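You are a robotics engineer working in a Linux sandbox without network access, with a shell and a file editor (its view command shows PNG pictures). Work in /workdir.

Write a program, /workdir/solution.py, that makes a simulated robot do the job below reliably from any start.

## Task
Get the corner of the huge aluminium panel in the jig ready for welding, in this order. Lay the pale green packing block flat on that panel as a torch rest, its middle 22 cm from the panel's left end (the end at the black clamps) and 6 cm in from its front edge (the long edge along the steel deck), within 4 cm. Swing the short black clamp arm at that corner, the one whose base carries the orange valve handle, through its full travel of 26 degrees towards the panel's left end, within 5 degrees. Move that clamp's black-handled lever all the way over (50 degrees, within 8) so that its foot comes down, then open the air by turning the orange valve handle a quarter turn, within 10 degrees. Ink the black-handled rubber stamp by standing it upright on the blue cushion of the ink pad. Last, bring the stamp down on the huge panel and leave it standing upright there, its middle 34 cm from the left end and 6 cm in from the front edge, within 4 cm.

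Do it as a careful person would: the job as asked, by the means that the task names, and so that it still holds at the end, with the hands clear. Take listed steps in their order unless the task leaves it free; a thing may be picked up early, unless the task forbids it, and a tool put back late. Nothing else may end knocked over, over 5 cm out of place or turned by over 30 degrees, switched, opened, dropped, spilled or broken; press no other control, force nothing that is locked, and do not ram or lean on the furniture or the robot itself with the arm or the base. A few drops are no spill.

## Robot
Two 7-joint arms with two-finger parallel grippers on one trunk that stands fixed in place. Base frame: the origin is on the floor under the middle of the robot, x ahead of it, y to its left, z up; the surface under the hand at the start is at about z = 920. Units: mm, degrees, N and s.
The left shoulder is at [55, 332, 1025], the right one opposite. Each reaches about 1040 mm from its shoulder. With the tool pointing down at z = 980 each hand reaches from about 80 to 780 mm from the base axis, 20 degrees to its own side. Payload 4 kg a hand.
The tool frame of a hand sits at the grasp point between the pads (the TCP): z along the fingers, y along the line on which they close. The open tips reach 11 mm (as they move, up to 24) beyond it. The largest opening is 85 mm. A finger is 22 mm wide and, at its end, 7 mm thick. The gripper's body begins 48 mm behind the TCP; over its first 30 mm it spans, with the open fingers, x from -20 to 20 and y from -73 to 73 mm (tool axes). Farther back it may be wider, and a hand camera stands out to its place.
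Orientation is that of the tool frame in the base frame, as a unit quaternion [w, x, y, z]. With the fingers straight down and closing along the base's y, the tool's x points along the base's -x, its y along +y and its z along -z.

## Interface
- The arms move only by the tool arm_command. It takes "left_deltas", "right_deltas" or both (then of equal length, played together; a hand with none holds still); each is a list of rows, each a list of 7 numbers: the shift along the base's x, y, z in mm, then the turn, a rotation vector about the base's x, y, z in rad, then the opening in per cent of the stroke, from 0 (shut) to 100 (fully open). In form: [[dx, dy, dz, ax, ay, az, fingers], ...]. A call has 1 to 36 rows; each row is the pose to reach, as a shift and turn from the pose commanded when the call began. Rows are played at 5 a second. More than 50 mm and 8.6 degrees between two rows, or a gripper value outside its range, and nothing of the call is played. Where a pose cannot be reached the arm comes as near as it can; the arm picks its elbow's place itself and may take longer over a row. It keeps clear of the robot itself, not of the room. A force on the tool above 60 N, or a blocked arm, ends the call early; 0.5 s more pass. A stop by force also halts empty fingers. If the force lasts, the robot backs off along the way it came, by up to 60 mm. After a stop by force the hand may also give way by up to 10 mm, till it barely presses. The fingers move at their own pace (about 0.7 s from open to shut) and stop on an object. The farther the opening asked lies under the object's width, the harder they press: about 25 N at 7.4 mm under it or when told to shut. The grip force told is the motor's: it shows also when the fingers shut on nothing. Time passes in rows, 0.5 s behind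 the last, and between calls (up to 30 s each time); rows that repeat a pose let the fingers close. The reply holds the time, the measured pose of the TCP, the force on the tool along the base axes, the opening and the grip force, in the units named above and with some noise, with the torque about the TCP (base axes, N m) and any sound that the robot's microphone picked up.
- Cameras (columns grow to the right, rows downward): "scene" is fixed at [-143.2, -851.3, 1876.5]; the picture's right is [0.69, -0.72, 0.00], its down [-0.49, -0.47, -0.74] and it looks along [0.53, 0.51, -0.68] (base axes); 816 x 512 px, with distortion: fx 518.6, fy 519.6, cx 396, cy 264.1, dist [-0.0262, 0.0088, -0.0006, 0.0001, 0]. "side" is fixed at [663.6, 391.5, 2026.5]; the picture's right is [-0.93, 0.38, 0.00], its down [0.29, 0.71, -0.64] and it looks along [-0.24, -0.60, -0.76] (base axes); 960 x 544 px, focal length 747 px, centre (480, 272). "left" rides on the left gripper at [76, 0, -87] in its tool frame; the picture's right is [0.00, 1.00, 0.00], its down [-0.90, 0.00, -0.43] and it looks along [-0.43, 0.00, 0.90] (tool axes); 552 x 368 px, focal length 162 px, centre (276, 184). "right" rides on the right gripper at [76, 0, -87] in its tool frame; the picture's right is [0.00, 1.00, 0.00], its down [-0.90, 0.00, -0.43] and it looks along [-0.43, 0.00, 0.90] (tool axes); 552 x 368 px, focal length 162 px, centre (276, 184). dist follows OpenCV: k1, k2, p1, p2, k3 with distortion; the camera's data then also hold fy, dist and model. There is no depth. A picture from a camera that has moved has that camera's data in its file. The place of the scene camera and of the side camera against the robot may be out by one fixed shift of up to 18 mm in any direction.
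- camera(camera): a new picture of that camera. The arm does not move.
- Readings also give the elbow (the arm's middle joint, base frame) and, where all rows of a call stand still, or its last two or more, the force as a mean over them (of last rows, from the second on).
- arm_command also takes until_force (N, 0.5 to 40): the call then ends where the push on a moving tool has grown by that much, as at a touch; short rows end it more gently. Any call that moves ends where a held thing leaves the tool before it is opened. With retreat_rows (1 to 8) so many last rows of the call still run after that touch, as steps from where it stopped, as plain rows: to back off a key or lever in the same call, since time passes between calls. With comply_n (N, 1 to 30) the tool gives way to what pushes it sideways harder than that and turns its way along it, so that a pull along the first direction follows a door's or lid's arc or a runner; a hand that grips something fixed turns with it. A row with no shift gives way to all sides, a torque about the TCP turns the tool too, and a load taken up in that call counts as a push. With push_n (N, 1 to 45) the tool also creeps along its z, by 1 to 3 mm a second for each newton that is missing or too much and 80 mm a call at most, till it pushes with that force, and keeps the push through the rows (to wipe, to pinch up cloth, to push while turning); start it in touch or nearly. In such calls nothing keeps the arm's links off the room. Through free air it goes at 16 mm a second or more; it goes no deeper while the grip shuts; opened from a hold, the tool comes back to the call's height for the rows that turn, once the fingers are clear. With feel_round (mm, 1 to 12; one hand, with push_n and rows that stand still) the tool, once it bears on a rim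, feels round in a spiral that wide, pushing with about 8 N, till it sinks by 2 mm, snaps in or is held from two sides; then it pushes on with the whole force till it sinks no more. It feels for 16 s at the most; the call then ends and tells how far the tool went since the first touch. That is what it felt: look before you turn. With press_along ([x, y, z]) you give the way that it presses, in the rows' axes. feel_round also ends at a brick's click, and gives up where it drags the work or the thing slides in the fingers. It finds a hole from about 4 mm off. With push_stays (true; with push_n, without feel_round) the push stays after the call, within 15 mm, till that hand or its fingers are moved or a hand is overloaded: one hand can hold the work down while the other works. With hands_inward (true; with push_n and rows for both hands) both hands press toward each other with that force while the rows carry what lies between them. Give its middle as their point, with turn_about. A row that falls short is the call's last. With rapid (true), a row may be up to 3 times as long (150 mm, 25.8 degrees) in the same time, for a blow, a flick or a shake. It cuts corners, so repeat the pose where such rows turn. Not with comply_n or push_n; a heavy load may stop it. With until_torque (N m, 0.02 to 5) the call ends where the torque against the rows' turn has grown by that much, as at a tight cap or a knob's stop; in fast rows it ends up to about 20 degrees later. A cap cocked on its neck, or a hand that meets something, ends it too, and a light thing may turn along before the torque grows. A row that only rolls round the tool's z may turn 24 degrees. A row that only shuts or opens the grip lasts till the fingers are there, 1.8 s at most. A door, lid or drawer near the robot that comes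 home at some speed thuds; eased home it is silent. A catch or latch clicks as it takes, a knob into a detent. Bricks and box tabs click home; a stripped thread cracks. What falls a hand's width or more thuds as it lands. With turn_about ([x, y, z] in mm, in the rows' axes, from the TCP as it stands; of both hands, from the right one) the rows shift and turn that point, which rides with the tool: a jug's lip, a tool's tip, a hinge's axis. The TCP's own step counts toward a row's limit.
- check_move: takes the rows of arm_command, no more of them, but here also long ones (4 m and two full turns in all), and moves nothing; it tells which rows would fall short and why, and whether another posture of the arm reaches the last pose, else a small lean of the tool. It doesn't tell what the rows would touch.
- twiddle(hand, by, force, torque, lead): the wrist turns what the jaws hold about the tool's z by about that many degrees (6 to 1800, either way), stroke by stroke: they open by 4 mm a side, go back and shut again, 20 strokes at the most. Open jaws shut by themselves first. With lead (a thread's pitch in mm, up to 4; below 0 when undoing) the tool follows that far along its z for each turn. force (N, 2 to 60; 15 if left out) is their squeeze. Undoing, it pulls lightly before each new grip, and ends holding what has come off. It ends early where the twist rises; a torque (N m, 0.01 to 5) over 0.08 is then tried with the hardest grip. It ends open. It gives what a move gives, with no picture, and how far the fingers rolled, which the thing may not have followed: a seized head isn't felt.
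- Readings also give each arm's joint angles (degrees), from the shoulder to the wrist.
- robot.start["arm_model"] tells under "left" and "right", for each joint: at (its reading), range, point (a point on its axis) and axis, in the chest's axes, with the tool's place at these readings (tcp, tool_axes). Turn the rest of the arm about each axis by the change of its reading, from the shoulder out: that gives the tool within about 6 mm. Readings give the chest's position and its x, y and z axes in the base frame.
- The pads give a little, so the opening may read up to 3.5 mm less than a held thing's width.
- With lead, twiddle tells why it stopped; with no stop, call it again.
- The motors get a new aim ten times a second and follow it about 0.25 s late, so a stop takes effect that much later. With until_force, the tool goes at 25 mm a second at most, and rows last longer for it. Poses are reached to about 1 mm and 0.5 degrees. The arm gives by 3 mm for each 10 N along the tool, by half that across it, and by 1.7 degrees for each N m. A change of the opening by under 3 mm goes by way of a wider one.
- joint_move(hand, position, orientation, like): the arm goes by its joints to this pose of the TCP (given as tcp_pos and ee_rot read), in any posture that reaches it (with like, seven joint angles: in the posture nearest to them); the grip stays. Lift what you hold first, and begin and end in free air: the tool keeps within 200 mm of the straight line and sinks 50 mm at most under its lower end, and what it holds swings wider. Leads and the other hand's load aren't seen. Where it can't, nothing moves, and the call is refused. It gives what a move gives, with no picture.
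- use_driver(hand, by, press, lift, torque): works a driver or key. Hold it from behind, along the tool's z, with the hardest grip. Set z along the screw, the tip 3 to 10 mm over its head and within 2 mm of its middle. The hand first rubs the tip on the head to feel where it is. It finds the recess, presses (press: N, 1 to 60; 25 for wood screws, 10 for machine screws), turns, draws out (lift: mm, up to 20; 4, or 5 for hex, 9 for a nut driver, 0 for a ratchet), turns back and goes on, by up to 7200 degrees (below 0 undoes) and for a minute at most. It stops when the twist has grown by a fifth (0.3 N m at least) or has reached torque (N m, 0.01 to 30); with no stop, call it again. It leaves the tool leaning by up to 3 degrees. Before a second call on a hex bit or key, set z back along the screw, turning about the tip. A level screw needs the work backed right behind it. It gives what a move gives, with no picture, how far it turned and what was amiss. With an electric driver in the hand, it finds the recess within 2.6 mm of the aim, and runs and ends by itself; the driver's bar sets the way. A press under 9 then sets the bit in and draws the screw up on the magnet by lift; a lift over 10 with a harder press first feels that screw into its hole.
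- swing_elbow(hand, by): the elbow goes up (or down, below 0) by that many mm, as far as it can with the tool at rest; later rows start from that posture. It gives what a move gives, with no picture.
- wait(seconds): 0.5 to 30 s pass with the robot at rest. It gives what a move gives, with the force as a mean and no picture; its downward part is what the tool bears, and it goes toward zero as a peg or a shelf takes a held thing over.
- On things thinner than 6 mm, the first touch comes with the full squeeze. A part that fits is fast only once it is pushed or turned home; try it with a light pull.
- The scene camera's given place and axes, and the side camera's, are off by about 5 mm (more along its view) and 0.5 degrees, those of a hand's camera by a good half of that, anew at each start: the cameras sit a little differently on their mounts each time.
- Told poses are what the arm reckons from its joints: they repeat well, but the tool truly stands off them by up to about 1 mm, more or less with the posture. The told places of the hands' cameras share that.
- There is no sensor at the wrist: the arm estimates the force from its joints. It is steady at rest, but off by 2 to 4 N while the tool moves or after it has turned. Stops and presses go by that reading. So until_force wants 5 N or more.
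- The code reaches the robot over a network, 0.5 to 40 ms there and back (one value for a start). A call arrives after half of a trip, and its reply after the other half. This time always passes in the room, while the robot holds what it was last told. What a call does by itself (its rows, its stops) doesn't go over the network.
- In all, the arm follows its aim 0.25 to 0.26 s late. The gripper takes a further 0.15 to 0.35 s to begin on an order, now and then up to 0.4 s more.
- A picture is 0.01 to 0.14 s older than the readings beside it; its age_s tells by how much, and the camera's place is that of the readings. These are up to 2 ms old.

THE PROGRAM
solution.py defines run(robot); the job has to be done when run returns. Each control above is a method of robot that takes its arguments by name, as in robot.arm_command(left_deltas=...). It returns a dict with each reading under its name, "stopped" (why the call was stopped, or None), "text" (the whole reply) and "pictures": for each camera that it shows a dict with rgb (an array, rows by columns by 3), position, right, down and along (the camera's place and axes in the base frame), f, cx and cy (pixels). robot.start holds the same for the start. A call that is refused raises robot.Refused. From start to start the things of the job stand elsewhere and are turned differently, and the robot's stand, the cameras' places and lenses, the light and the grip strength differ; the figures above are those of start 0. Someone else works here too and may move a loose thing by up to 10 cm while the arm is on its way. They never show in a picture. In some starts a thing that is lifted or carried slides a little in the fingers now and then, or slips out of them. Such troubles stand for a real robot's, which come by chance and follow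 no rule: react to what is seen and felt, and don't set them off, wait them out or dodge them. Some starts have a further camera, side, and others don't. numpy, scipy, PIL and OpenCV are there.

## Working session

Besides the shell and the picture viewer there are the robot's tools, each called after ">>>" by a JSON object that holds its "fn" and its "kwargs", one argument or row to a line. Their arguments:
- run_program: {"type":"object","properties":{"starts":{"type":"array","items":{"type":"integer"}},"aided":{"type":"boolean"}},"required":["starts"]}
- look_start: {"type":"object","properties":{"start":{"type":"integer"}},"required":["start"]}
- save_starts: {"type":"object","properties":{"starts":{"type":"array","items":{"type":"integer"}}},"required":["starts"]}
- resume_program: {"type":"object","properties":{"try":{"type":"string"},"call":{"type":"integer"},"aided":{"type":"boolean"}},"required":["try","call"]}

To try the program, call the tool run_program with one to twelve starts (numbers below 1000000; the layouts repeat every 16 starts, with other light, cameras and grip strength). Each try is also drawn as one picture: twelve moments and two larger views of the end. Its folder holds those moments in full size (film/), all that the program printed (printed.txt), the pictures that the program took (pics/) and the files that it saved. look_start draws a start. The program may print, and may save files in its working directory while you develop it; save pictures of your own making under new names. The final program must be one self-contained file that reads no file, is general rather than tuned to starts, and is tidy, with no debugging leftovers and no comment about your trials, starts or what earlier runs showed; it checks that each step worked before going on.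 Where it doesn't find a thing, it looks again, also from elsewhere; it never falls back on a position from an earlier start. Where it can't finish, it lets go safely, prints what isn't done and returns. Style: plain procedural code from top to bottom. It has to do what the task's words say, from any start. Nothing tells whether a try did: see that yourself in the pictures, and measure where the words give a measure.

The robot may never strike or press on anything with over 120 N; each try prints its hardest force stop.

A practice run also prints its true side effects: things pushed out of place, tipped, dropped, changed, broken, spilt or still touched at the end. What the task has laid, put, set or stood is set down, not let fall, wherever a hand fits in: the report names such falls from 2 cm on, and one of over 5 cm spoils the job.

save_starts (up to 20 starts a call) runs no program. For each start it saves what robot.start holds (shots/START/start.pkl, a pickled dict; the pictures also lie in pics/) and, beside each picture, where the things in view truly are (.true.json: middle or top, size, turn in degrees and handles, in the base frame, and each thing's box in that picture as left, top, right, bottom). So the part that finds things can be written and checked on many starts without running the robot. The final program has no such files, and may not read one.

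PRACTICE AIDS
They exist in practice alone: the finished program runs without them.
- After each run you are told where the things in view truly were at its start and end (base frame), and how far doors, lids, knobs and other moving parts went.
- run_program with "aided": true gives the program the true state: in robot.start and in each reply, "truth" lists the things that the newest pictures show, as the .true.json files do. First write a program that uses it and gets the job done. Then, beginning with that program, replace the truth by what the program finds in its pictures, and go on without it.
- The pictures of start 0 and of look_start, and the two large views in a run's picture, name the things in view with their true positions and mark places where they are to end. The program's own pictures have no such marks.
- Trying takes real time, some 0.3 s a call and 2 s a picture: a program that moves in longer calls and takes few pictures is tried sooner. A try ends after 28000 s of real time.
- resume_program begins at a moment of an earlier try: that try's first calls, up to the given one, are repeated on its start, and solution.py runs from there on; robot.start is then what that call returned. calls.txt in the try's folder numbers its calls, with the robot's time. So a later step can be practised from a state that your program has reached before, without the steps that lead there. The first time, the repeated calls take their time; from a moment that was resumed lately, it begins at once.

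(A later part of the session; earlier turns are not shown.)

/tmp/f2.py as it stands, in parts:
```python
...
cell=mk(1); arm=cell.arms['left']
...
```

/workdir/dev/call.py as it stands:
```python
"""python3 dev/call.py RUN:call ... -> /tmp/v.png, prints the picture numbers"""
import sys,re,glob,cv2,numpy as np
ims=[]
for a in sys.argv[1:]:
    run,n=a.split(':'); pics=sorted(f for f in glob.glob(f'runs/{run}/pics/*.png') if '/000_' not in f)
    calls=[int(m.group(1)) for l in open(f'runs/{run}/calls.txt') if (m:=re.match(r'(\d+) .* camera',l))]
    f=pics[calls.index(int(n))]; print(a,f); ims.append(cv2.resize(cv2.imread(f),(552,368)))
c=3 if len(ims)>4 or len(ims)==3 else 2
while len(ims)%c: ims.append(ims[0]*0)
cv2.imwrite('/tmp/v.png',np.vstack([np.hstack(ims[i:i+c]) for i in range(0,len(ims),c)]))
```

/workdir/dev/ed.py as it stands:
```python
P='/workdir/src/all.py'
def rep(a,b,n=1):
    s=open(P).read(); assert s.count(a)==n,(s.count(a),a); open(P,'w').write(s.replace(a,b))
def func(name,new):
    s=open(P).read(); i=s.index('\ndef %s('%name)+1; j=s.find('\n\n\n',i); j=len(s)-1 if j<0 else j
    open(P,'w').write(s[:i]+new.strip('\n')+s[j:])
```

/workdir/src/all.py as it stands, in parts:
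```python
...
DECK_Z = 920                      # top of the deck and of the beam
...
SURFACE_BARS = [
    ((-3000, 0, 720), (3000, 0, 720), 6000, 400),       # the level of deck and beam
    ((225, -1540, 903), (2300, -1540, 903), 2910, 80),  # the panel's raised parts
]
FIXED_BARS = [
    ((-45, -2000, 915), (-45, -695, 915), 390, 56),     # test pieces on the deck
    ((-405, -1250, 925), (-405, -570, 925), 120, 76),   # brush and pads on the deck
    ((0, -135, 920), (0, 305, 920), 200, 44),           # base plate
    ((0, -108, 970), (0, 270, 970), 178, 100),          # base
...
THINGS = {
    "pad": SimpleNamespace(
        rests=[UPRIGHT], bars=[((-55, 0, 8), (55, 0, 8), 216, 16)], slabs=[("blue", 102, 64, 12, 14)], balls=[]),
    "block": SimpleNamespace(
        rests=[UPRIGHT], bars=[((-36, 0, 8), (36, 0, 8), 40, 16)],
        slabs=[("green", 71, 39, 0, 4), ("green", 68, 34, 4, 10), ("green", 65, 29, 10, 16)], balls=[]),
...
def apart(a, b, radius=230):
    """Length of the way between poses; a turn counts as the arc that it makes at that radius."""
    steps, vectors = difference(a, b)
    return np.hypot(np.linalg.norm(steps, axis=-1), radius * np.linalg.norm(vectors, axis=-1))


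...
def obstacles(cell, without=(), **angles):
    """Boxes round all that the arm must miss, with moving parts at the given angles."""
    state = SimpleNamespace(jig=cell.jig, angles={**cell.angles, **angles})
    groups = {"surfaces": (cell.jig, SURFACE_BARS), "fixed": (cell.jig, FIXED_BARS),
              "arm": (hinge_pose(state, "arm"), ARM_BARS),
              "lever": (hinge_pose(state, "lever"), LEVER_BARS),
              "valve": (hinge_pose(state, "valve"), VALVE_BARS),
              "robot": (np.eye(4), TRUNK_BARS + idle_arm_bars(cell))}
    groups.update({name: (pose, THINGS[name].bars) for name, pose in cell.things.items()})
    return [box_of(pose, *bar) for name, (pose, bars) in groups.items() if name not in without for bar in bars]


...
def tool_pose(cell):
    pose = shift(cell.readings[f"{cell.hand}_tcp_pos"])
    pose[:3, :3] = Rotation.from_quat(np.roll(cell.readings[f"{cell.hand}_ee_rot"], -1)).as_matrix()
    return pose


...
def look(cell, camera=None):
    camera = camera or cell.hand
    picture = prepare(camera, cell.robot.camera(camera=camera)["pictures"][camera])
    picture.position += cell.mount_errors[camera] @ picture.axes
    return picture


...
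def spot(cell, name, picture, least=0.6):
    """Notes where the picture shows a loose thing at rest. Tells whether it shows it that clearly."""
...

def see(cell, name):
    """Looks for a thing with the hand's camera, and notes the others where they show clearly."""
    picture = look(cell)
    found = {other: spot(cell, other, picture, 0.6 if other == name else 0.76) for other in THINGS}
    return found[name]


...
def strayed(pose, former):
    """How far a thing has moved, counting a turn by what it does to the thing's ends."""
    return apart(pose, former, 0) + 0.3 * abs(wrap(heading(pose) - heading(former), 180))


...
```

```bash
cd /workdir && sed -n 800,1160p src/all.py
```

```text
            point = place(cell.jig, np.add(DECK_MIDDLE, offset))
            cell.hand = "left" if point[1] > 0 else "right"
            for picture, name in product(pictures.values(), THINGS):
                spot(cell, name, picture, 0.7)
            hover(cell, point)
            cell.mount_errors[cell.hand] += mount_error(look(cell), pictures[cell.hand], tool_pose(cell))
            cell.jig, score = jig_exactly(look(cell), cell.jig)
            if score > 20:
                cell.doubt = 0
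                return True
        pictures = {camera: look(cell, camera) for camera in pictures}
    return False


def find(cell, name):
    """Locates a loose thing with the hand's camera, from other places if need be."""
    if see(cell, name):
        return True
    see_from_afar(cell, name)
    points = [cell.things[name][:3, 3]] if name in cell.things else []
    points += list(apply(cell.jig, np.add(DECK_MIDDLE, [(0, 0, 0), (-170, -100, 0), (220, 50, 0), (60, -150, 0)])))
    return any(hover(cell, point) and see(cell, name) for point in points)


# ---------------------------------------------------------------- carrying

def is_upright(pose):
    return pose[2, 2] > 0.9


def goal_poses(cell, goal):
    """The poses in which a thing may end on the cushion (goal "pad") or at a point of the jig."""
    if goal == "pad":
        return cell.things["pad"] @ shift(CUSHION_TOP * Z) @ turn(Z, (0, 180))
    return cell.jig @ shift(goal) @ turn(Z, range(0, 360, 30))


def rests_at(cell, name, goal):
    offset = seen_from(goal_poses(cell, goal)[0], cell.things[name][:3, 3])
    askew = abs(wrap(heading(cell.things[name]) - heading(goal_poses(cell, goal)[0]), 180))
    if goal == "pad" and (askew > 20 or abs(offset[1]) > 10):
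        return False
    return is_upright(cell.things[name]) and np.linalg.norm(offset) < 18


def ways_to_hold(name, pose):
    """Sets of tool poses in a thing's frame, the best set first, each with its width and opening."""
    if name == "block":
        return [(shift(1.5 * Z) @ grips((roll, roll + 180), range(-60, 61, 10), width), width, opening)
                for roll, width, opening in ((0, 40, 66), (0, 40, 52), (90, 72, FULL_GAP))]
    if is_upright(pose):
        return [(shift(STAMP_KNOB * Z) @ grips(range(0, 360, 15), range(-45, 46, 15)), 28, 60),
                (shift((STAMP_KNOB - 6) * Z) @ grips(range(0, 360, 6), (60, 68, 74, 80)), 28, 60)]
    return [(shift(STAMP_KNOB * Z) @ grips((90, 270), (-70, -55, -40, 40, 55, 70)) @ shift(-10 * Z), 28, 48)]


def crowding(cell, name, way):
    """Cost of how closely a thing passes other things on a way."""
    body = carried_balls(way, [(x, 0, 10, 22) for x in (-18, 0, 18)])
    return tightness(clearance(body, obstacles(cell, (name, "surfaces"))))


def carries(cell, name, start, goal):
    """Low ways (n, 13, 4, 4) for a thing from the pose start to its goal, and their costs."""
    ends = goal_poses(cell, goal)
    lifted = shift((CARRY_Z - start[2, 3] + 14 * (1 - start[2, 2])) * Z) @ start
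    s, ways, costs = np.linspace(0, 1, 11), [], []
    for end, (swerve, rise) in product(ends, ((0, 0), (-70, 0), (70, 0), (-130, 0), (130, 0), (0, 60))):
        aside = unit(np.cross(Z, end[:3, 3] - start[:3, 3]) + 1e-6 * X)
        detour = np.outer(swerve * np.sin(np.pi * s), aside) + np.outer(rise * np.minimum(3 - 3 * s, 1), Z)
        way = shift(detour) @ between(lifted, shift((CARRY_Z - end[2, 3]) * Z) @ end, s)
        ways.append([start, *way, end])
        costs.append(0.1 * abs(wrap(heading(end) - heading(start))) + 0.08 * abs(swerve) + rise
                     + crowding(cell, name, way[1:-1]))
    return np.array(ways), np.array(costs)


def stand_off(poses):
    return shift(25 * Z) @ poses @ shift(-45 * Z)


def carrying_paths(cell, name, start, goal, holds, width, opening):
    """Tool paths that come in, hold a thing, take it to its goal and leave; their costs and stages."""
    ways, costs = carries(cell, name, start, goal)
    held = (ways[:, None] @ holds[:, None]).reshape(-1, *ways.shape[1:])
    paths = np.hstack([stand_off(held[:, :1]), held, stand_off(held[:, -1:])])
    supports = ("surfaces", "pad") if start[2, 3] > DECK_Z + 2 else ("surfaces",)
    before, during, after = (stage_of(cell, gap, (name,), supports) for gap in (opening, width, width + 16))
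    return (paths, np.repeat(costs, len(holds)) + 0.8 * lean(held).mean(1),
            [before] * 2 + [during] * (held.shape[1] - 2) + [after] * 2)


def sliding_paths(cell):
    """Tool paths that bring the fingertips just over the block and go on towards the deck's front."""
    block = cell.things["block"]
    way = place(cell.jig, DECK_FRONT) - block[:3, 3]
    slide = shift(np.outer(np.linspace(0, min(np.linalg.norm(way), 130), 6), unit(way)))
    holds = grips(np.degrees(np.arctan2(way[1], way[0])) + np.arange(-12, 13, 4), (0, 20, 40, 55, 69, 72), 0)
    holds = np.vstack([spin(roll * holds[:, :3, 2]) @ holds for roll in (0, -0.6, 0.6)])
    held = slide @ shift(block[:3, 3] + (BLOCK_TOP + 7) * Z + 8 * unit(way)) @ holds[:, None]
    paths = np.hstack([stand_off(held[:, :1]), held[:, :1], shift(-4 * Z) @ held, stand_off(held[:, -1:])])
    costs = crowding(cell, "block", slide[1:] @ block) + 0.2 * lean(holds) + 10 * np.abs(holds[:, 2, 1])
    before, during = (stage_of(cell, gap, ("block",), ("surfaces",)) for gap in (FULL_GAP, 0))
    return paths, costs, [before] * 2 + [during] * (len(slide) + 1)


def holds_width(cell, width):
    return -6 < finger_gap(cell) - width < 4


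def is_holding(cell):
    return finger_gap(cell) > NARROWEST_HOLD


def close_in(cell, name, path, opening):
    """Takes the hand from the first pose of a path on to a thing, and tells whether it got there.
    The thing may be moved at any time, so the camera checks on it on the way."""
    planned = cell.things[name]
    if not see(cell, name) or strayed(cell.things[name], planned) > 12:
        return False
    pose = cell.things[name]
    askew = wrap(heading(pose) - heading(planned), 180) if name == "block" else 0
    path[:3] = shift(pose[:3, 3]) @ turn(Z, askew) @ shift(-planned[:3, 3]) @ path[:3]
    for target in between(path[0], path[1], (0.4, 0.7, 1)):
        glide(cell, [target], opening, until_force=10)
        if apart(tool_pose(cell), target, 0) > 5 or not see(cell, name) or strayed(cell.things[name], pose) > 10:
            return False
    cell.things[name] = pose
    return True


def slide_block(cell):
    """Draws the block over the deck, out from where the hand can't grip it. Tells whether it could set about that."""
    far_back = seen_from(cell.jig, cell.things["block"][:3, 3])[0] < DECK_FRONT[0] - 30
    path = reach(cell, *sliding_paths(cell)) if far_back else None
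    if path is None:
        return False
    if close_in(cell, "block", path, FULL_GAP):
        set_fingers(cell, 0)
        glide(cell, [shift(-12 * Z) @ path[1]], 0, 6, until_force=6)
        glide(cell, [shift((path[-2] - path[2])[:3, 3]) @ tool_pose(cell)], 0, 30, push_n=8, press_along=[0, 0, -1])
    glide(cell, [stand_off(tool_pose(cell))], finger_gap(cell), 60)
    set_fingers(cell, FULL_GAP)
    return True


def pick_up(cell, name, goal):
    """Grips a thing in a way that also suits its goal. Returns the rest of the path, or None."""
    for holds, width, opening in ways_to_hold(name, cell.things[name]):
        path = reach(cell, *carrying_paths(cell, name, cell.things[name], goal, holds, width, opening))
        if path is not None:
            break
    else:
        if not (name == "block" and slide_block(cell)):
            hover(cell, place(cell.jig, DECK_MIDDLE))
        return None
    if close_in(cell, name, path, opening):
        set_fingers(cell, 0)
        if holds_width(cell, width):
            cell.hold = np.linalg.inv(cell.things[name]) @ tool_pose(cell)
            return path[1:]
        set_fingers(cell, opening)
    glide(cell, path[:1], opening, 60)
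    return None


def strayed(pose, former):
    """How far a thing has moved, counting a turn by what it does to the thing's ends."""
    return apart(pose, former, 0) + 0.3 * abs(wrap(heading(pose) - heading(former), 180))


def bear(cell, path):
    """Takes the held thing through the poses, and tells whether it is still held at their end.
    Near the pad, which a slipping thing would drag along, the grip is checked every few mm."""
    poses = subdivided([tool_pose(cell), *path], 22)
    stops = np.nonzero(apart(poses, cell.things["pad"], 0) < 160)[0] + 1 if "pad" in cell.things else []
    return all(not glide(cell, piece, 0, 70) and is_holding(cell) for piece in np.split(poses, stops) if len(piece))


def carry(cell, name, goal, path):
    """Takes the held thing to just over its goal, after the pad if that has been moved meanwhile,
    else back. Returns the tool's pose for setting it down, or None if it has left the fingers."""
    width, trail = finger_gap(cell), [path[0]]
    for _ in range(4):
        trail.extend(path[1:-2])
        if not bear(cell, path[1:-2]):
            break
        if goal != "pad":
            return path[-2]
        former = cell.things["pad"]
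        hidden = not spot(cell, "pad", look(cell))
        if hidden and see_from_afar(cell, "pad") and strayed(cell.things["pad"], former) < 35:
            cell.things["pad"] = former
        if strayed(cell.things["pad"], former) < 12:
            return shift(cell.things["pad"][:3, 3] - former[:3, 3]) @ path[-2]
        start = tool_pose(cell) @ np.linalg.inv(cell.hold)
        paths, costs, stages = carrying_paths(cell, name, start, goal, cell.hold[None], width, width)
        motion = choose_motion(cell, paths[:, 1:], costs, stages[1:], held=(name,))
        if motion is None:
            break
        path = motion.path
    way_back = trail[apart(np.array(trail), tool_pose(cell)).argmin():0:-1]
    return trail[0] if is_holding(cell) and bear(cell, way_back) else None


def set_down(cell, pose):
    """Lowers what the hand may hold till it touches down at about that pose, lets go and draws back."""
    if is_holding(cell):
        glide(cell, [shift((tool_pose(cell) - pose)[2, 3] * Z) @ pose], 0, 50)
        glide(cell, [shift(-8 * Z) @ pose], 0, 12, until_force=6)
        if tool_pose(cell)[2, 3] > pose[2, 3] + 3:
            glide(cell, [shift(-8 * Z) @ pose], 0, 8, until_force=9)
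    set_fingers(cell, max(finger_gap(cell), 28) + 16)
    cell.hold = None
    glide(cell, [stand_off(tool_pose(cell))], finger_gap(cell), 60)


def put(cell, name, goal):
    """Moves a thing to its goal, and tells whether it is then seen resting there."""
    for _ in range(10):
        if (goal == "pad" and not find(cell, "pad")) or not find(cell, name):
            return False
        if rests_at(cell, name, goal):
            return True
        path = pick_up(cell, name, goal)
        if path is not None:
            pose = carry(cell, name, goal, path)
            set_down(cell, shift(-40 * Z) @ tool_pose(cell) if pose is None else pose)
    return False


# ---------------------------------------------------------------- clamp and valve

def hinge_paths(cell, part, angles):
    """Tool paths that come in, move a part through these angles and leave; their costs and stages."""
    if part == "arm":
        pushes = grips(range(0, 360, 15), range(-100, 101, 10), 0)
        holds = np.vstack(shift(ARM_PUSH_POINTS)[:, None] @ turn(X, 90) @ pushes)[:, None]
        costs = np.add.outer((0, 20), 0.3 * lean(pushes)).ravel()
    elif part == "lever":
        holds = shift(KNOB_BALL) @ turn(Y, 22) @ grips(range(0, 360, 15), range(-120, 121, 15))[:, None]
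        costs = 0.1 * lean(holds[:, 0])
    else:
        # The fingers fork the handle loosely, leaning away from the pillar at first and about upright at last.
        first = np.vstack(turn(X, [[0], [-10], [-20]]) @ turn(Y, range(-30, 31, 10)))
        last = spin(0.2 * np.array([0 * X, X, -X, Y, -Y]))
        leans = np.vstack(between(first[:, None, None], last[:, None], np.linspace(0, 1, len(angles))))
        holds = np.vstack([shift(48 * X) @ leans @ fork @ shift(-6 * Z) for fork in grips((0, 180), [0])])
        costs = 0.7 * lean(holds[:, 0]) + 2 * lean(holds[:, -1])
    held = hinge_pose(cell, part, angles) @ holds
    kind = PARTS[part]
    paths = np.hstack([held[:, :1] @ shift(-kind.way_in * Z), held, held[:, -1:] @ shift(-kind.way_in * Z)])
    gaps = [kind.opening] * 2 + [kind.width] * (len(angles) - 2) + [kind.opening] * 2
    return paths, costs, [stage_of(cell, gap, (), (part,), **{part: angle})
                          for gap, angle in zip(gaps, np.pad(angles, 1, "edge").clip(0, kind.travel))]


def stroke(cell, kind, poses, angles):
    """Follows the poses of a part's arc, giving way sideways, until it resists; the last stretch
    slowly. Returns the angle at which the hand then stands."""
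    give = np.zeros(3)
    for before, pose in zip(poses[:-2], poses[1:-1]):
        if glide(cell, [shift(give) @ pose], kind.gap, 25, until_force=kind.push):
            break
        along, force = unit((pose - before)[:3, 3]), tool_force(cell)
        sideways = force - (force @ along) * along
        give += 0.12 * sideways * (np.linalg.norm(sideways) > 7)
    else:
        glide(cell, [shift(give) @ poses[-1]], kind.gap, 7, until_force=12)
    fine = np.linspace(angles[0], angles[-1], 200)
    arc = np.column_stack([np.interp(fine, angles, poses[:, axis, 3]) for axis in range(3)])
    return fine[np.linalg.norm(arc + give - tool_pose(cell)[:3, 3], axis=1).argmin()]


def work(cell, part):
    """Moves the clamp arm, the lever or the valve handle to its end, and tells whether it stays there."""
    kind = PARTS[part]
    for _ in range(4):
        first, last = cell.angles[part] - 2 * (part == "arm"), kind.travel - kind.beyond
        angles = np.append(np.linspace(first, max(first + 1, last), 8), kind.travel + kind.beyond)
        path, planned = reach(cell, *hinge_paths(cell, part, angles)), cell.jig
        if path is None:
            hover(cell, place(cell.jig, DECK_MIDDLE))
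            continue
        if part == "valve" and see_valve(cell):
            path = cell.jig @ np.linalg.inv(planned) @ path
        if not glide(cell, path[1:2], kind.opening, until_force=kind.push):
            set_fingers(cell, 0)
        gripped = holds_width(cell, kind.width)
        if gripped:
            set_fingers(cell, kind.gap)
            cell.angles[part] = stroke(cell, kind, path[1:-1], angles)
        set_fingers(cell, kind.opening)
        stays = gripped and still_there(cell, part)
        glide(cell, [tool_pose(cell) @ shift(-kind.way_in * Z)], kind.opening, 60)
        if part == "valve":
            stays = see_valve(cell) or stays
        excess = cell.angles[part] - kind.travel
        if stays and excess > -0.7 * kind.beyond:
            if part == "arm":
                # Where its end stop was felt places the jig better than the camera does.
                cell.jig = cell.jig @ shift(np.radians(excess) * ARM_PUSH_POINTS[0][0] * Y)
            cell.angles[part] = kind.travel
            return True
    return False


def still_there(cell, part):
    """Feels whether a part that has just been let go has stayed where the hand left it."""
    if part == "arm":
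        end, push = tool_pose(cell), hinge_pose(cell, "arm")[:3, 1]
        glide(cell, [shift(-25 * push) @ end], 0, 50)
        touched = glide(cell, [shift(14 * push) @ end], 0, 10, until_force=8)
        return bool(touched) and apart(tool_pose(cell), end, 0) < 8
    set_fingers(cell, 0)
    there = holds_width(cell, PARTS[part].width)
    set_fingers(cell, PARTS[part].opening)
    return there


# ---------------------------------------------------------------- the job

def check_and_withdraw(cell):
    """Draws the hand up and looks whether block and stamp are still in place."""
    middle = place(cell.jig, np.mean([BLOCK_GOAL, STAMP_GOAL], 0))
    hover(cell, middle)
    done = put(cell, "block", BLOCK_GOAL) and put(cell, "stamp", STAMP_GOAL)
    hover(cell, middle)
    return done


def run(robot):
    cell = SimpleNamespace(
        robot=robot, readings=dict(robot.start), random=np.random.default_rng(0), hand=None, hold=None,
        arms={hand: read_arm(robot.start, hand) for hand in ("left", "right")},
        mount_errors={camera: np.zeros(3) for camera in robot.start["pictures"]},
        jig=None, doubt=30, things={}, angles=dict.fromkeys(PARTS, 0))
    steps = [
        ("find the jig", find_jig, ()),
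        ("lay the packing block on the panel", put, ("block", BLOCK_GOAL)),
        ("swing the short clamp arm", work, ("arm",)),
        ("move the clamp's lever over", work, ("lever",)),
        ("open the air valve", work, ("valve",)),
        ("ink the stamp", put, ("stamp", "pad")),
        ("stand the stamp on the panel", put, ("stamp", STAMP_GOAL)),
        ("confirm that block and stamp are in place", check_and_withdraw, ()),
    ]
    for number, (label, step, arguments) in enumerate(steps):
        try:
            done = step(cell, *arguments)
        except robot.Refused as refusal:
            print("The robot refused a move:", refusal)
            done = False
        if not done:
            if cell.hold is not None:
                set_down(cell, shift(-100 * Z) @ tool_pose(cell))
            print("Not done:", "; ".join(label for label, _, _ in steps[number:]))
            return
        print("Done:", label)
```

```bash
cd /workdir && cat dev/build.sh dev/spy.py dev/drop.py dev/brief.sh dev/sum.sh; ls runs | tail -20
```

```text
cd /workdir; cat src/all.py $1 > solution.py; python3 -m py_compile solution.py; wc -l solution.py


# ---- development wrapper
import time as _time
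_log=open('log.txt','w',buffering=1)
def log(*a): print(*a,file=_log)
NAMES={'block':'packing block','stamp':'rubber stamp','pad':'ink pad top'}
class Spy:
    def __init__(s, robot):
        s.r=robot; s.start=robot.start; s.Refused=robot.Refused; s.truth={}; s.n=0; s.note(robot.start); s.t=_time.process_time()
    def note(s,r):
        for x in r.get('truth',[]): s.truth[x['name']+(' top' if 'top' in x else '')]=x
    def __getattr__(s,name):
        f=getattr(s.r,name)
        def g(**kw):
            cpu=_time.process_time()-s.t; s.n+=1
            try: r=f(**kw)
            except s.Refused as e:
                log('   #',s.n,name,'REFUSED',e); raise
            s.note(r); h=kw.get('hand') or ('left' if 'left_deltas' in kw else 'right')
            o={k:v for k,v in kw.items() if k not in('left_deltas','right_deltas','position','orientation','like','hand')}
            rows=kw.get(h+'_deltas')
            if name=='camera': log('   #',s.n,'camera',kw['camera'])
            else:
                ex=[l[:110] for l in r['text'].split('\n') if not l.startswith(('left_','right_','chest','clock','right joints','left joints','stops so','hardest'))]
                log('   #',s.n,name[:5],'dq%.1f'%np.abs(np.subtract(kw['like'],r[h+'_joint angles'])).max() if 'like' in kw else '',len(rows) if rows else '',*o.values(),'t',r['clock'],'p',r.get(h+'_tcp_pos'),'F',r.get(h+'_wrist_force'),'gap',r.get(h+'_finger_gap'),'q',[int(v) for v in r.get(h+'_joint angles',[])],'cpu %.1f'%cpu if cpu>1 else '',*ex)
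            s.t=_time.process_time()
            return r
        return g
def _wrap(name,after):
    f=globals()[name]
    def g(*a,**k):
        r=f(*a,**k); after(r,*a); return r
    globals()[name]=g
def _spot(r,cell,name,*a):
    t=SPY.truth.get(NAMES[name]); main=len(a)<2 or a[1]<0.65
    tt=t and (t.get('centre') or t.get('top'),t['yaw'],t.get('tilt'))
    if r:
        p=cell.things[name]; e=np.linalg.norm(p[:2,3]-tt[0][:2]) if t else 0
        if main or e>7: log('spot',name,'' if main else 'aside',p[:3,3].round(),round(heading(p)),'up' if p[2,2]>.9 else 'LYING','fit %.2f'%cell.fit,'err %.0f'%e,'dyaw %.0f'%wrap(heading(p)-tt[1],180) if t else '',tt if t and(e>7 or tt[2]) else '')
    elif main: log('spot',name,'NOT SEEN',tt)
def _jig(r,*a):
    t=SPY.truth.get('front short clamp arm')
    log('jig',r[0][:2,3].round(1),'%.2f score %.1f'%(heading(r[0]),r[1]),'err',t and (r[0][:2,3]-t['pivot'][:2]).round(1))
_wrap('spot',_spot); _wrap('jig_roughly',_jig); _wrap('jig_exactly',_jig)
_wrap('choose_motion',lambda r,cell,paths,*a: log('plan',paths.shape[:2],'NONE' if r is None else 'lean %.0f'%lean(r.path[0]),*[float(v) for v in getattr(cell,'debug','')]))
for _n in('stroke','still_there','rests_at','put','work','hover','close_in','slide_block'):
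    _wrap(_n,lambda r,*a,_n=_n: log(_n,*[x for x in a if isinstance(x,str)],'->',r))
def _sv(r,cell):
    t=SPY.truth.get('front short clamp arm'); log('see_valve',r,cell.angles['valve'],'jig',cell.jig[:2,3].round(1),t and t['pivot'][:2])
_wrap('see_valve',_sv)
_wrap('mount_error',lambda r,*a: log('mount',r.round(1)))
_run=run
def run(robot):
    global SPY
    SPY=Spy(robot)
    _run(SPY)

def drop_at(cell,name,xy,yaw,tilt):
    global goal_poses,set_down
    g0,s0=goal_poses,set_down
    goal_poses=lambda cell,goal: cell.jig@shift((*xy,STRIP_Z))@turn(Z,(yaw,yaw+180))
    for _ in range(4):
        if not find(cell,name): break
        path=pick_up(cell,name,(0,0,0))
        if path is not None and bear(cell,path[1:-2]):
            if tilt:
                axis=(cell.jig@turn(Z,yaw))[:3,0]
                glide(cell,[moved(tool_pose(cell),-3*Z,np.radians(tilt)*axis)],0,80)
            set_fingers(cell,50); glide(cell,[stand_off(tool_pose(cell))],50); break
    goal_poses=g0; look(cell,'scene'); look(cell)
    t=SPY.truth[NAMES[name]]; print('dropped',name,xy,yaw,'->',seen_from(cell.jig,t['centre']).round(),t['yaw'],t['tilt'],t['foot_top_z'],'call',SPY.n); log('DROPPED')
def _test(cell,part):
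    lay=int(SPY.start['truth'] and [x for x in SPY.start['truth'] if x['name']=='packing block'][0]['centre'][0])
    for name,xy,yaw,tilt in TESTS[lay]:
        if xy[0]=='pad':
            yaw+=heading(cell.things['pad'])-heading(cell.jig); xy=seen_from(cell.jig,place(cell.things['pad'],(*xy[1:],0)))[:2].round()
        drop_at(cell,name,xy,yaw,tilt)
        ok=put(cell,name,BLOCK_GOAL if name=='block' else STAMP_GOAL); print('  recovered',ok)
        if not ok: break
    return False
work=_test
TESTS={226:[('stamp',('pad',0,0),0,25),('stamp',('pad',58,0),0,0),('stamp',('pad',0,38),0,0)],
       305:[('stamp',(100,-420),90,-42),('stamp',(270,-420),0,42),('stamp',(290,-400),90,42)],
       210:[('stamp',('pad',0,-75),0,-25),('stamp',('pad',0,75),0,42),('stamp',('pad',0,75),0,-42)],
       187:[('block',('pad',50,0),0,0),('block',(215,-400),0,0),('stamp',(215,-430),0,0)]}
# unusual events only
for f in /workdir/runs/$1; do echo "== $(basename $f) $(grep -c '^plan' $f/log.txt) plans; jig $(grep '^jig' $f/log.txt | tail -1 | sed 's/.*score//')"; grep -E "left the tool|leant|NONE|LYING|REFUSED|out of reach|blocked|(hover|put|work|still_there|see_valve|close_in).* False|arm_c +[0-9]+ (9|10|15|18|22)? ?t .*stopped|sound|heard" $f/log.txt | sed 's/ q \[[^]]*\]//' | cut -c1-190; done
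for f in "$@"; do echo "=== $f"; grep -v "^   #" /workdir/runs/$f/log.txt | grep -v "aside" | sed -e 's/ up fit/ f/; s/  */ /g' | awk '{ if ($1=="spot" && $0 !~ /NOT|LYING|\(/) {printf "%s:%s/%s ", $2, $(NF-4), $(NF-2)} else print }' | cut -c1-200; done
020_start101
020_start103
020_start104
020_start105
020_start106
020_start108
020_start109
020_start110
020_start111
020_start96
020_start98
020_start99
021_start101
021_start103
021_start98
021_start99
022_start101
022_start103
022_start98
022_start99
```

```bash
cd /workdir && sh dev/sum.sh 022_start99 | tail -32 | cut -c1-220; sh dev/sum.sh 022_start103 | tail -24 | cut -c1-220
```

```text
spot stamp [ 236. -808. 933.] -54 LYING fit 0.66 err 34 dyaw -2 ([209.0, -828.0, 934.0], 128.0, 89)
spot stamp NOT SEEN ([209.0, -828.0, 934.0], 128.0, 89)
close_in stamp -> False
spot stamp [ 238. -806. 933.] -53 LYING fit 0.65 err 36 dyaw -1 ([209.0, -828.0, 934.0], 128.0, 89)
rests_at stamp -> False
plan (864, 15) lean 20 2.0 52.0 64.0 72.0 nan
spot stamp [ 238. -809. 933.] -56 LYING fit 0.62 err 35 dyaw -4 ([209.0, -828.0, 934.0], 128.0, 89)
spot stamp [ 236. -807. 933.] -53 LYING fit 0.64 err 35 dyaw -1 ([209.0, -828.0, 934.0], 128.0, 89)
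spot stamp NOT SEEN ([209.0, -828.0, 934.0], 128.0, 89)
close_in stamp -> False
spot stamp [ 238. -806. 933.] -53 LYING fit 0.65 err 37 dyaw -1 ([209.0, -828.0, 934.0], 128.0, 89)
rests_at stamp -> False
plan (864, 15) lean 20 2.0 52.0 64.0 72.0 nan
spot stamp [ 239. -806. 933.] -54 LYING fit 0.64 err 37 dyaw -2 ([209.0, -828.0, 934.0], 128.0, 89)
spot stamp [ 237. -806. 933.] -54 LYING fit 0.64 err 36 dyaw -2 ([209.0, -828.0, 934.0], 128.0, 89)
spot stamp NOT SEEN ([209.0, -828.0, 934.0], 128.0, 89)
close_in stamp -> False
spot stamp [ 238. -808. 933.] -56 LYING fit 0.63 err 35 dyaw -4 ([209.0, -828.0, 934.0], 128.0, 89)
rests_at stamp -> False
plan (864, 15) lean 20 2.0 53.0 65.0 74.0 nan
spot stamp [ 238. -806. 933.] -53 LYING fit 0.65 err 37 dyaw -1 ([209.0, -828.0, 934.0], 128.0, 89)
spot stamp [ 237. -807. 933.] -54 LYING fit 0.66 err 35 dyaw -2 ([209.0, -828.0, 934.0], 128.0, 89)
spot stamp NOT SEEN ([209.0, -828.0, 934.0], 128.0, 89)
close_in stamp -> False
spot stamp [ 238. -806. 933.] -53 LYING fit 0.65 err 36 dyaw -1 ([209.0, -828.0, 934.0], 128.0, 89)
rests_at stamp -> False
plan (864, 15) lean 20 2.0 52.0 64.0 73.0 nan
spot stamp [ 239. -807. 933.] -54 LYING fit 0.63 err 36 dyaw -2 ([209.0, -828.0, 934.0], 128.0, 89)
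spot stamp [ 237. -806. 933.] -53 LYING fit 0.63 err 35 dyaw -1 ([209.0, -828.0, 934.0], 128.0, 89)
spot stamp NOT SEEN ([209.0, -828.0, 934.0], 128.0, 89)
close_in stamp -> False
put stamp -> False
rests_at block -> False
plan (1872, 15) lean 6 0.0 25.0 25.0 28.0 nan
spot block [ 552. -549. 932.] -2 f 0.79 err 2 dyaw -2 ([554.0, -549.0, 942.0], 180.0, 37)
spot block [ 551. -549. 932.] -1 f 0.79 err 3 dyaw -1 ([554.0, -549.0, 942.0], 180.0, 37)
spot block [ 551. -548. 932.] -4 f 0.77 err 3 dyaw -4 ([554.0, -549.0, 942.0], 180.0, 37)
spot block [ 549. -554. 920.] 94 f 0.81 err 7 dyaw -86 ([554.0, -549.0, 942.0], 180.0, 37)
close_in block -> False
spot block [ 553. -550. 932.] 3 f 0.80 err 2 dyaw 3 ([554.0, -549.0, 942.0], 180.0, 37)
rests_at block -> False
plan (1872, 15) lean 6 0.0 25.0 25.0 28.0 nan
spot block [ 552. -549. 932.] -1 f 0.79 err 2 dyaw -1 ([554.0, -549.0, 942.0], 180.0, 37)
spot block [ 552. -549. 932.] -2 f 0.79 err 3 dyaw -2 ([554.0, -549.0, 942.0], 180.0, 37)
spot block [ 551. -549. 932.] -4 f 0.77 err 3 dyaw -4 ([554.0, -549.0, 942.0], 180.0, 37)
spot block [ 549. -549. 920.] 94 f 0.82 err 5 dyaw -86 ([554.0, -549.0, 942.0], 180.0, 37)
close_in block -> False
spot block [ 553. -550. 932.] 2 f 0.81 err 1 dyaw 2 ([554.0, -549.0, 942.0], 180.0, 37)
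rests_at block -> False
plan (1872, 15) lean 6 0.0 25.0 25.0 28.0 nan
spot block [ 551. -549. 932.] -1 f 0.79 err 3 dyaw -1 ([554.0, -549.0, 942.0], 180.0, 37)
spot block [ 552. -550. 932.] 2 f 0.79 err 2 dyaw 2 ([554.0, -549.0, 942.0], 180.0, 37)
spot block [ 551. -549. 932.] -1 f 0.78 err 3 dyaw -1 ([554.0, -549.0, 942.0], 180.0, 37)
spot block [ 549. -550. 920.] 94 f 0.81 err 5 dyaw -86 ([554.0, -549.0, 942.0], 180.0, 37)
close_in block -> False
put block -> False
```

```bash
cd /workdir && cp src/all.py old/all_r022.py && PYTHONPATH=dev python3 - <<'E'
from ed import *
rep('''def see(cell, name):
    """Looks for a thing with the hand's camera, and notes the others where they show clearly."""
    picture = look(cell)
    found = {other: spot(cell, other, picture, 0.6 if other == name else 0.76) for other in THINGS}''',
'''def see(cell, name, least=0.6):
    """Looks for a thing with the hand's camera, and notes the others where they show clearly."""
    picture = look(cell)
    found = {other: spot(cell, other, picture, least if other == name else 0.76) for other in THINGS}''')
rep('''        if apart(tool_pose(cell), target, 0) > 5 or not see(cell, name) or strayed(cell.things[name], pose) > 10:
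            return False
''','''        if apart(tool_pose(cell), target, 0) > 5 or not see(cell, name, 0.4):
            return False
        if np.linalg.norm((cell.things[name] - pose)[:2, 3]) > 10:
            return False
''')
E
sh dev/build.sh "dev/spy.py dev/drop.py"
```

```text
1246 solution.py
```

>>> {"fn": "run_program", "kwargs": {
  "starts": [99,103],
  "aided": true
}}

```text
start 99: the program ran to its end; ended at 144 s after 77 calls; force stops 0; side effects: stamp tipped; stamp was dropped, not set down; rubber stamp was let fall 6 cm into its place; picture: runs/023_start99/film.png
truly, at the start (base frame, mm): packing block middle [226.0, -631.0, 928.0], turned 73.0 degrees; large aluminium panel middle [1600.0, -1700.0, 895.0], turned -90.0 degrees; front short clamp arm middle [414.0, -240.0, 1123.0], turned to -26.0 degrees (shut 0.0, open -26.0); front short clamp lever middle [528.0, -343.0, 1215.0], turned to 0.0 degrees (shut 0.0, open 50.0); orange air valve lever middle [265.0, -153.0, 1111.0], turned to 0.0 degrees (shut 0.0, open 90.0); rubber stamp middle [373.0, -579.0, 957.0], turned -168.0 degrees; ink pad top [296.0, -812.0, 934.0], turned -61.0 degrees; front long clamp arm middle [348.0, 249.0, 1099.0], turned to 0.0 degrees (shut 0.0, open -55.0); ink pad middle [328.0, -794.0, 928.0], turned -61.0 degrees; front long clamp lever middle [384.0, 588.0, 1233.0], turned to 0.0 degrees (shut 0.0, open 70.0); front long clamp foot middle [348.0, 683.0, 1005.0], slid to 0.0 (shut 0.0, open 44.0); aluminium test panel middle [190.0, -1060.0, 931.0], turned -87.0 degrees
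truly, at the end (base frame, mm): packing block middle [627.0, -422.0, 951.0], turned 89.0 degrees; large aluminium panel middle [1600.0, -1700.0, 895.0], turned -90.0 degrees; front short clamp arm middle [414.0, -240.0, 1123.0], turned to -26.0 degrees (shut 0.0, open -26.0); front short clamp lever middle [528.0, -343.0, 1215.0], turned to 0.0 degrees (shut 0.0, open 50.0); orange air valve lever middle [265.0, -153.0, 1111.0], turned to 0.0 degrees (shut 0.0, open 90.0); rubber stamp middle [243.0, -888.0, 940.0], turned -128.0 degrees; ink pad top [296.0, -811.0, 934.0], turned -61.0 degrees; front long clamp arm middle [348.0, 249.0, 1099.0], turned to 0.0 degrees (shut 0.0, open -55.0); front long clamp lever middle [384.0, 588.0, 1233.0], turned to 0.0 degrees (shut 0.0, open 70.0); ink pad middle [328.0, -794.0, 928.0], turned -61.0 degrees; front long clamp foot middle [348.0, 683.0, 1005.0], slid to 0.0 (shut 0.0, open 44.0)
truly, parts that move: front short clamp arm turns from 0 (shut) to -26 (open) degrees: -26 at the start, -26 to -26 on the way, -26 at the end; front short clamp lever turns from 0 (shut) to 50 (open) degrees: 0 at the start, 0 to 0 on the way, 0 at the end; orange air valve lever turns from 0 (shut) to 90 (open) degrees: 0 at the start, 0 to 0 on the way, 0 at the end; front long clamp arm turns from 0 (shut) to -55 (open) degrees: 0 at the start, 0 to 0 on the way, 0 at the end; front long clamp lever turns from 0 (shut) to 70 (open) degrees: 0 at the start, 0 to 0 on the way, 0 at the end; front long clamp foot slides from 0 (shut) to 44 (open) mm: 0 at the start, 0 to 0 on the way, 0 at the end; front short clamp foot slides from 0 (shut) to 44 (open) mm: 0 at the start, 0 to 0 on the way, 0 at the end
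Done: find the jig
Done: lay the packing block on the panel
dropped stamp [ -46. -610.] 117.20000000000255 -> [ -97. -687.  940.] -128.0 101 [908.0, 971.0] call 51
  recovered False
Not done: swing the short clamp arm; move the clamp's lever over; open the air valve; ink the stamp; stand the stamp on the panel; confirm that block and stamp are in place

start 103: the program ran to its end; ended at 261 s after 153 calls; force stops 0; side effects: none; picture: runs/023_start103/film.png
truly, at the start (base frame, mm): packing block middle [187.0, -662.0, 928.0], turned -111.0 degrees; large aluminium panel middle [1600.0, -1650.0, 895.0], turned -90.0 degrees; front short clamp arm middle [414.0, -190.0, 1123.0], turned to -26.0 degrees (shut 0.0, open -26.0); front short clamp lever middle [528.0, -293.0, 1215.0], turned to 0.0 degrees (shut 0.0, open 50.0); orange air valve lever middle [265.0, -103.0, 1111.0], turned to 0.0 degrees (shut 0.0, open 90.0); rubber stamp middle [380.0, -472.0, 957.0], turned -90.0 degrees; ink pad top [329.0, -711.0, 934.0], turned 12.0 degrees; front long clamp arm middle [348.0, 299.0, 1099.0], turned to 0.0 degrees (shut 0.0, open -55.0); ink pad middle [321.0, -676.0, 928.0], turned 12.0 degrees; front long clamp lever middle [384.0, 638.0, 1233.0], turned to 0.0 degrees (shut 0.0, open 70.0); wire brush middle [-41.0, -857.0, 940.0], turned -90.0 degrees; aluminium test panel middle [190.0, -1010.0, 931.0], turned -87.0 degrees; front long clamp foot middle [348.0, 733.0, 1005.0], slid to 0.0 (shut 0.0, open 44.0)
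truly, at the end (base frame, mm): packing block middle [625.0, -371.0, 951.0], turned 89.0 degrees; large aluminium panel middle [1600.0, -1650.0, 895.0], turned -90.0 degrees; front short clamp arm middle [414.0, -190.0, 1123.0], turned to -26.0 degrees (shut 0.0, open -26.0); front short clamp lever middle [528.0, -293.0, 1215.0], turned to 0.0 degrees (shut 0.0, open 50.0); orange air valve lever middle [265.0, -103.0, 1111.0], turned to 0.0 degrees (shut 0.0, open 90.0); rubber stamp middle [634.0, -475.0, 980.0], turned 89.0 degrees; ink pad top [329.0, -711.0, 934.0], turned 12.0 degrees; front long clamp arm middle [348.0, 299.0, 1099.0], turned to 0.0 degrees (shut 0.0, open -55.0); front short clamp foot middle [587.0, -285.0, 1007.0], slid to 0.0 (shut 0.0, open 44.0); front long clamp lever middle [384.0, 638.0, 1233.0], turned to 0.0 degrees (shut 0.0, open 70.0); ink pad middle [321.0, -676.0, 928.0], turned 12.0 degrees; front long clamp foot middle [348.0, 733.0, 1005.0], slid to 0.0 (shut 0.0, open 44.0)
truly, parts that move: front short clamp arm turns from 0 (shut) to -26 (open) degrees: -26 at the start, -26 to -26 on the way, -26 at the end; front short clamp lever turns from 0 (shut) to 50 (open) degrees: 0 at the start, 0 to 0 on the way, 0 at the end; orange air valve lever turns from 0 (shut) to 90 (open) degrees: 0 at the start, 0 to 0 on the way, 0 at the end; front long clamp arm turns from 0 (shut) to -55 (open) degrees: 0 at the start, 0 to 0 on the way, 0 at the end; front long clamp lever turns from 0 (shut) to 70 (open) degrees: 0 at the start, 0 to 0 on the way, 0 at the end; front long clamp foot slides from 0 (shut) to 44 (open) mm: 0 at the start, 0 to 0 on the way, 0 at the end; front short clamp foot slides from 0 (shut) to 44 (open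) mm: 0 at the start, 0 to 0 on the way, 0 at the end
Done: find the jig
Done: lay the packing block on the panel
dropped block [  37. -550.] 13.700000000002573 -> [  59. -545.  938.] -168.0 17 [920.0, 956.0] call 55
  recovered True
dropped block (215, -400) 0 -> [ 207. -400.  942.] -180.0 25 [920.0, 965.0] call 93
  recovered True
dropped stamp (215, -430) 0 -> [ 182. -426.  931.] -131.0 67 [886.0, 977.0] call 133
  recovered True
Not done: swing the short clamp arm; move the clamp's lever over; open the air valve; ink the stamp; stand the stamp on the panel; confirm that block and stamp are in place
```

```bash
cd /workdir && sh dev/sum.sh 023_start99 | sed -n '/DROPPED/,$p' | cut -c1-200 | head -30; grep -n "camera" runs/023_start99/log.txt | tail -22 | head -8; python3 dev/call.py 023_start99:50 023_start99:51
```

```text
DROPPED
spot stamp [ 272. -910. 933.] -126 LYING fit 0.75 err 36 dyaw 2 ([243.0, -888.0, 940.0], -128.0, 101)
rests_at stamp -> False
plan (864, 15) NONE 0.0 29.0 29.0 35.0 nan
plan (168, 1) lean 0 1.0 0.0 0.0 12.0 nan
hover -> True
spot stamp [ 271. -914. 933.] -126 LYING fit 0.77 err 39 dyaw 2 ([243.0, -888.0, 940.0], -128.0, 101)
rests_at stamp -> False
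plan (864, 15) NONE 1.0 0.0 0.0 12.0 nan
plan (168, 1) lean 0 0.0 0.0 0.0 2.0 nan
hover -> True
spot stamp [ 271. -915. 933.] -126 LYING fit 0.78 err 39 dyaw 2 ([243.0, -888.0, 940.0], -128.0, 101)
rests_at stamp -> False
plan (864, 15) NONE 0.0 0.0 0.0 2.0 nan
plan (168, 1) lean 0 0.0 0.0 0.0 2.0 nan
hover -> True
spot stamp [ 272. -915. 933.] -126 LYING fit 0.77 err 40 dyaw 2 ([243.0, -888.0, 940.0], -128.0, 101)
rests_at stamp -> False
plan (864, 15) NONE 0.0 0.0 0.0 2.0 nan
plan (168, 1) lean 0 0.0 0.0 0.0 2.0 nan
hover -> True
spot stamp [ 271. -915. 933.] -127 LYING fit 0.77 err 39 dyaw 1 ([243.0, -888.0, 940.0], -128.0, 101)
rests_at stamp -> False
plan (864, 15) NONE 0.0 0.0 0.0 2.0 nan
plan (168, 1) lean 0 0.0 0.0 0.0 2.0 nan
hover -> True
spot stamp [ 271. -916. 933.] -127 LYING fit 0.78 err 39 dyaw 1 ([243.0, -888.0, 940.0], -128.0, 101)
rests_at stamp -> False
plan (864, 15) NONE 0.0 0.0 0.0 2.0 nan
plan (168, 1) lean 0 0.0 0.0 0.0 2.0 nan
27:   # 12 camera right
30:   # 14 camera right
40:   # 22 camera right
44:   # 23 camera right
46:   # 24 camera scene
53:   # 28 camera right
58:   # 31 camera right
61:   # 33 camera right
023_start99:50 runs/023_start99/pics/063_scene.png
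023_start99:51 runs/023_start99/pics/064_right.png
```

View /tmp/v.png

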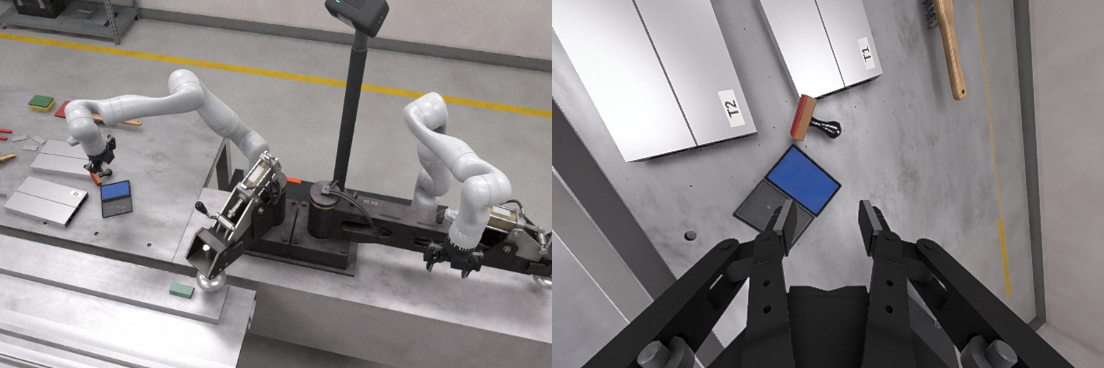

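```bash
cd /workdir && PYTHONPATH=dev python3 - <<'E'
from ed import *
rep('''FIXED_BARS = [
    ((-45, -2000, 915), (-45, -695, 915), 390, 56),     # test pieces on the deck
    ((-405, -1250, 925), (-405, -570, 925), 120, 76),   # brush and pads on the deck
''','''CLUTTER_BARS = [
    ((-45, -2000, 915), (-45, -695, 915), 390, 56),     # test pieces on the deck
    ((-405, -1250, 925), (-405, -570, 925), 120, 76),   # brush and pads on the deck
]
FIXED_BARS = [
''')
rep('''    groups = {"surfaces": (cell.jig, SURFACE_BARS), "fixed": (cell.jig, FIXED_BARS),
''','''    groups = {"surfaces": (cell.jig, SURFACE_BARS),
              "clutter": (cell.jig, CLUTTER_BARS),
              "fixed": (cell.jig, FIXED_BARS),
''')
rep('''    supports = ("surfaces", "pad") if start[2, 3] > DECK_Z + 2 else ("surfaces",)
''','''    # To get at a thing that doesn't stand on the bare deck, the fingers may touch what it rests on.
    supports = ("surfaces", "clutter", "pad") if start[2, 3] > DECK_Z + 2 else ("surfaces",)
''')
E
sh dev/build.sh "dev/spy.py dev/drop.py"
```

```text
1251 solution.py
```

>>> {"fn": "run_program", "kwargs": {
  "starts": [99],
  "aided": true
}}

```text
start 99: the program ran to its end; ended at 297 s after 171 calls; force stops 0; side effects: none; picture: runs/024_start99/film.png
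truly, at the start (base frame, mm): packing block middle [226.0, -631.0, 928.0], turned 73.0 degrees; large aluminium panel middle [1600.0, -1700.0, 895.0], turned -90.0 degrees; front short clamp arm middle [414.0, -240.0, 1123.0], turned to -26.0 degrees (shut 0.0, open -26.0); front short clamp lever middle [528.0, -343.0, 1215.0], turned to 0.0 degrees (shut 0.0, open 50.0); orange air valve lever middle [265.0, -153.0, 1111.0], turned to 0.0 degrees (shut 0.0, open 90.0); rubber stamp middle [373.0, -579.0, 957.0], turned -168.0 degrees; ink pad top [296.0, -812.0, 934.0], turned -61.0 degrees; front long clamp arm middle [348.0, 249.0, 1099.0], turned to 0.0 degrees (shut 0.0, open -55.0); ink pad middle [328.0, -794.0, 928.0], turned -61.0 degrees; front long clamp lever middle [384.0, 588.0, 1233.0], turned to 0.0 degrees (shut 0.0, open 70.0); front long clamp foot middle [348.0, 683.0, 1005.0], slid to 0.0 (shut 0.0, open 44.0); aluminium test panel middle [190.0, -1060.0, 931.0], turned -87.0 degrees
truly, at the end (base frame, mm): packing block middle [627.0, -422.0, 951.0], turned 88.0 degrees; large aluminium panel middle [1600.0, -1700.0, 895.0], turned -90.0 degrees; front short clamp arm middle [414.0, -240.0, 1123.0], turned to -26.0 degrees (shut 0.0, open -26.0); front short clamp lever middle [528.0, -343.0, 1215.0], turned to 0.0 degrees (shut 0.0, open 50.0); orange air valve lever middle [265.0, -153.0, 1111.0], turned to 0.0 degrees (shut 0.0, open 90.0); rubber stamp middle [627.0, -542.0, 980.0], turned -60.0 degrees; ink pad top [296.0, -812.0, 934.0], turned -61.0 degrees; front long clamp arm middle [348.0, 249.0, 1099.0], turned to 0.0 degrees (shut 0.0, open -55.0); front short clamp foot middle [587.0, -335.0, 1007.0], slid to 0.0 (shut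 0.0, open 44.0); front long clamp lever middle [384.0, 588.0, 1233.0], turned to 0.0 degrees (shut 0.0, open 70.0); ink pad middle [328.0, -794.0, 928.0], turned -61.0 degrees; front long clamp foot middle [348.0, 683.0, 1005.0], slid to 0.0 (shut 0.0, open 44.0)
truly, parts that move: front short clamp arm turns from 0 (shut) to -26 (open) degrees: -26 at the start, -26 to -26 on the way, -26 at the end; front short clamp lever turns from 0 (shut) to 50 (open) degrees: 0 at the start, 0 to 0 on the way, 0 at the end; orange air valve lever turns from 0 (shut) to 90 (open) degrees: 0 at the start, 0 to 0 on the way, 0 at the end; front long clamp arm turns from 0 (shut) to -55 (open) degrees: 0 at the start, 0 to 0 on the way, 0 at the end; front long clamp lever turns from 0 (shut) to 70 (open) degrees: 0 at the start, 0 to 0 on the way, 0 at the end; front long clamp foot slides from 0 (shut) to 44 (open) mm: 0 at the start, 0 to 0 on the way, 0 at the end; front short clamp foot slides from 0 (shut) to 44 (open) mm: 0 at the start, 0 to 0 on the way, 0 at the end
Done: find the jig
Done: lay the packing block on the panel
dropped stamp [ -46. -611.] 117.20000000000255 -> [ -50. -623.  973.] 89.0 2 [934.0, 1011.0] call 51
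  recovered True
dropped stamp [ -73. -561.] 120.20000000000253 -> [  -4. -490.  936.] 148.0 95 [914.0, 958.0] call 97
  recovered True
dropped stamp [ -80. -628.] 119.20000000000252 -> [-121. -665.  934.] 120.0 89 [919.0, 948.0] call 139
  recovered True
Not done: swing the short clamp arm; move the clamp's lever over; open the air valve; ink the stamp; stand the stamp on the panel; confirm that block and stamp are in place
```

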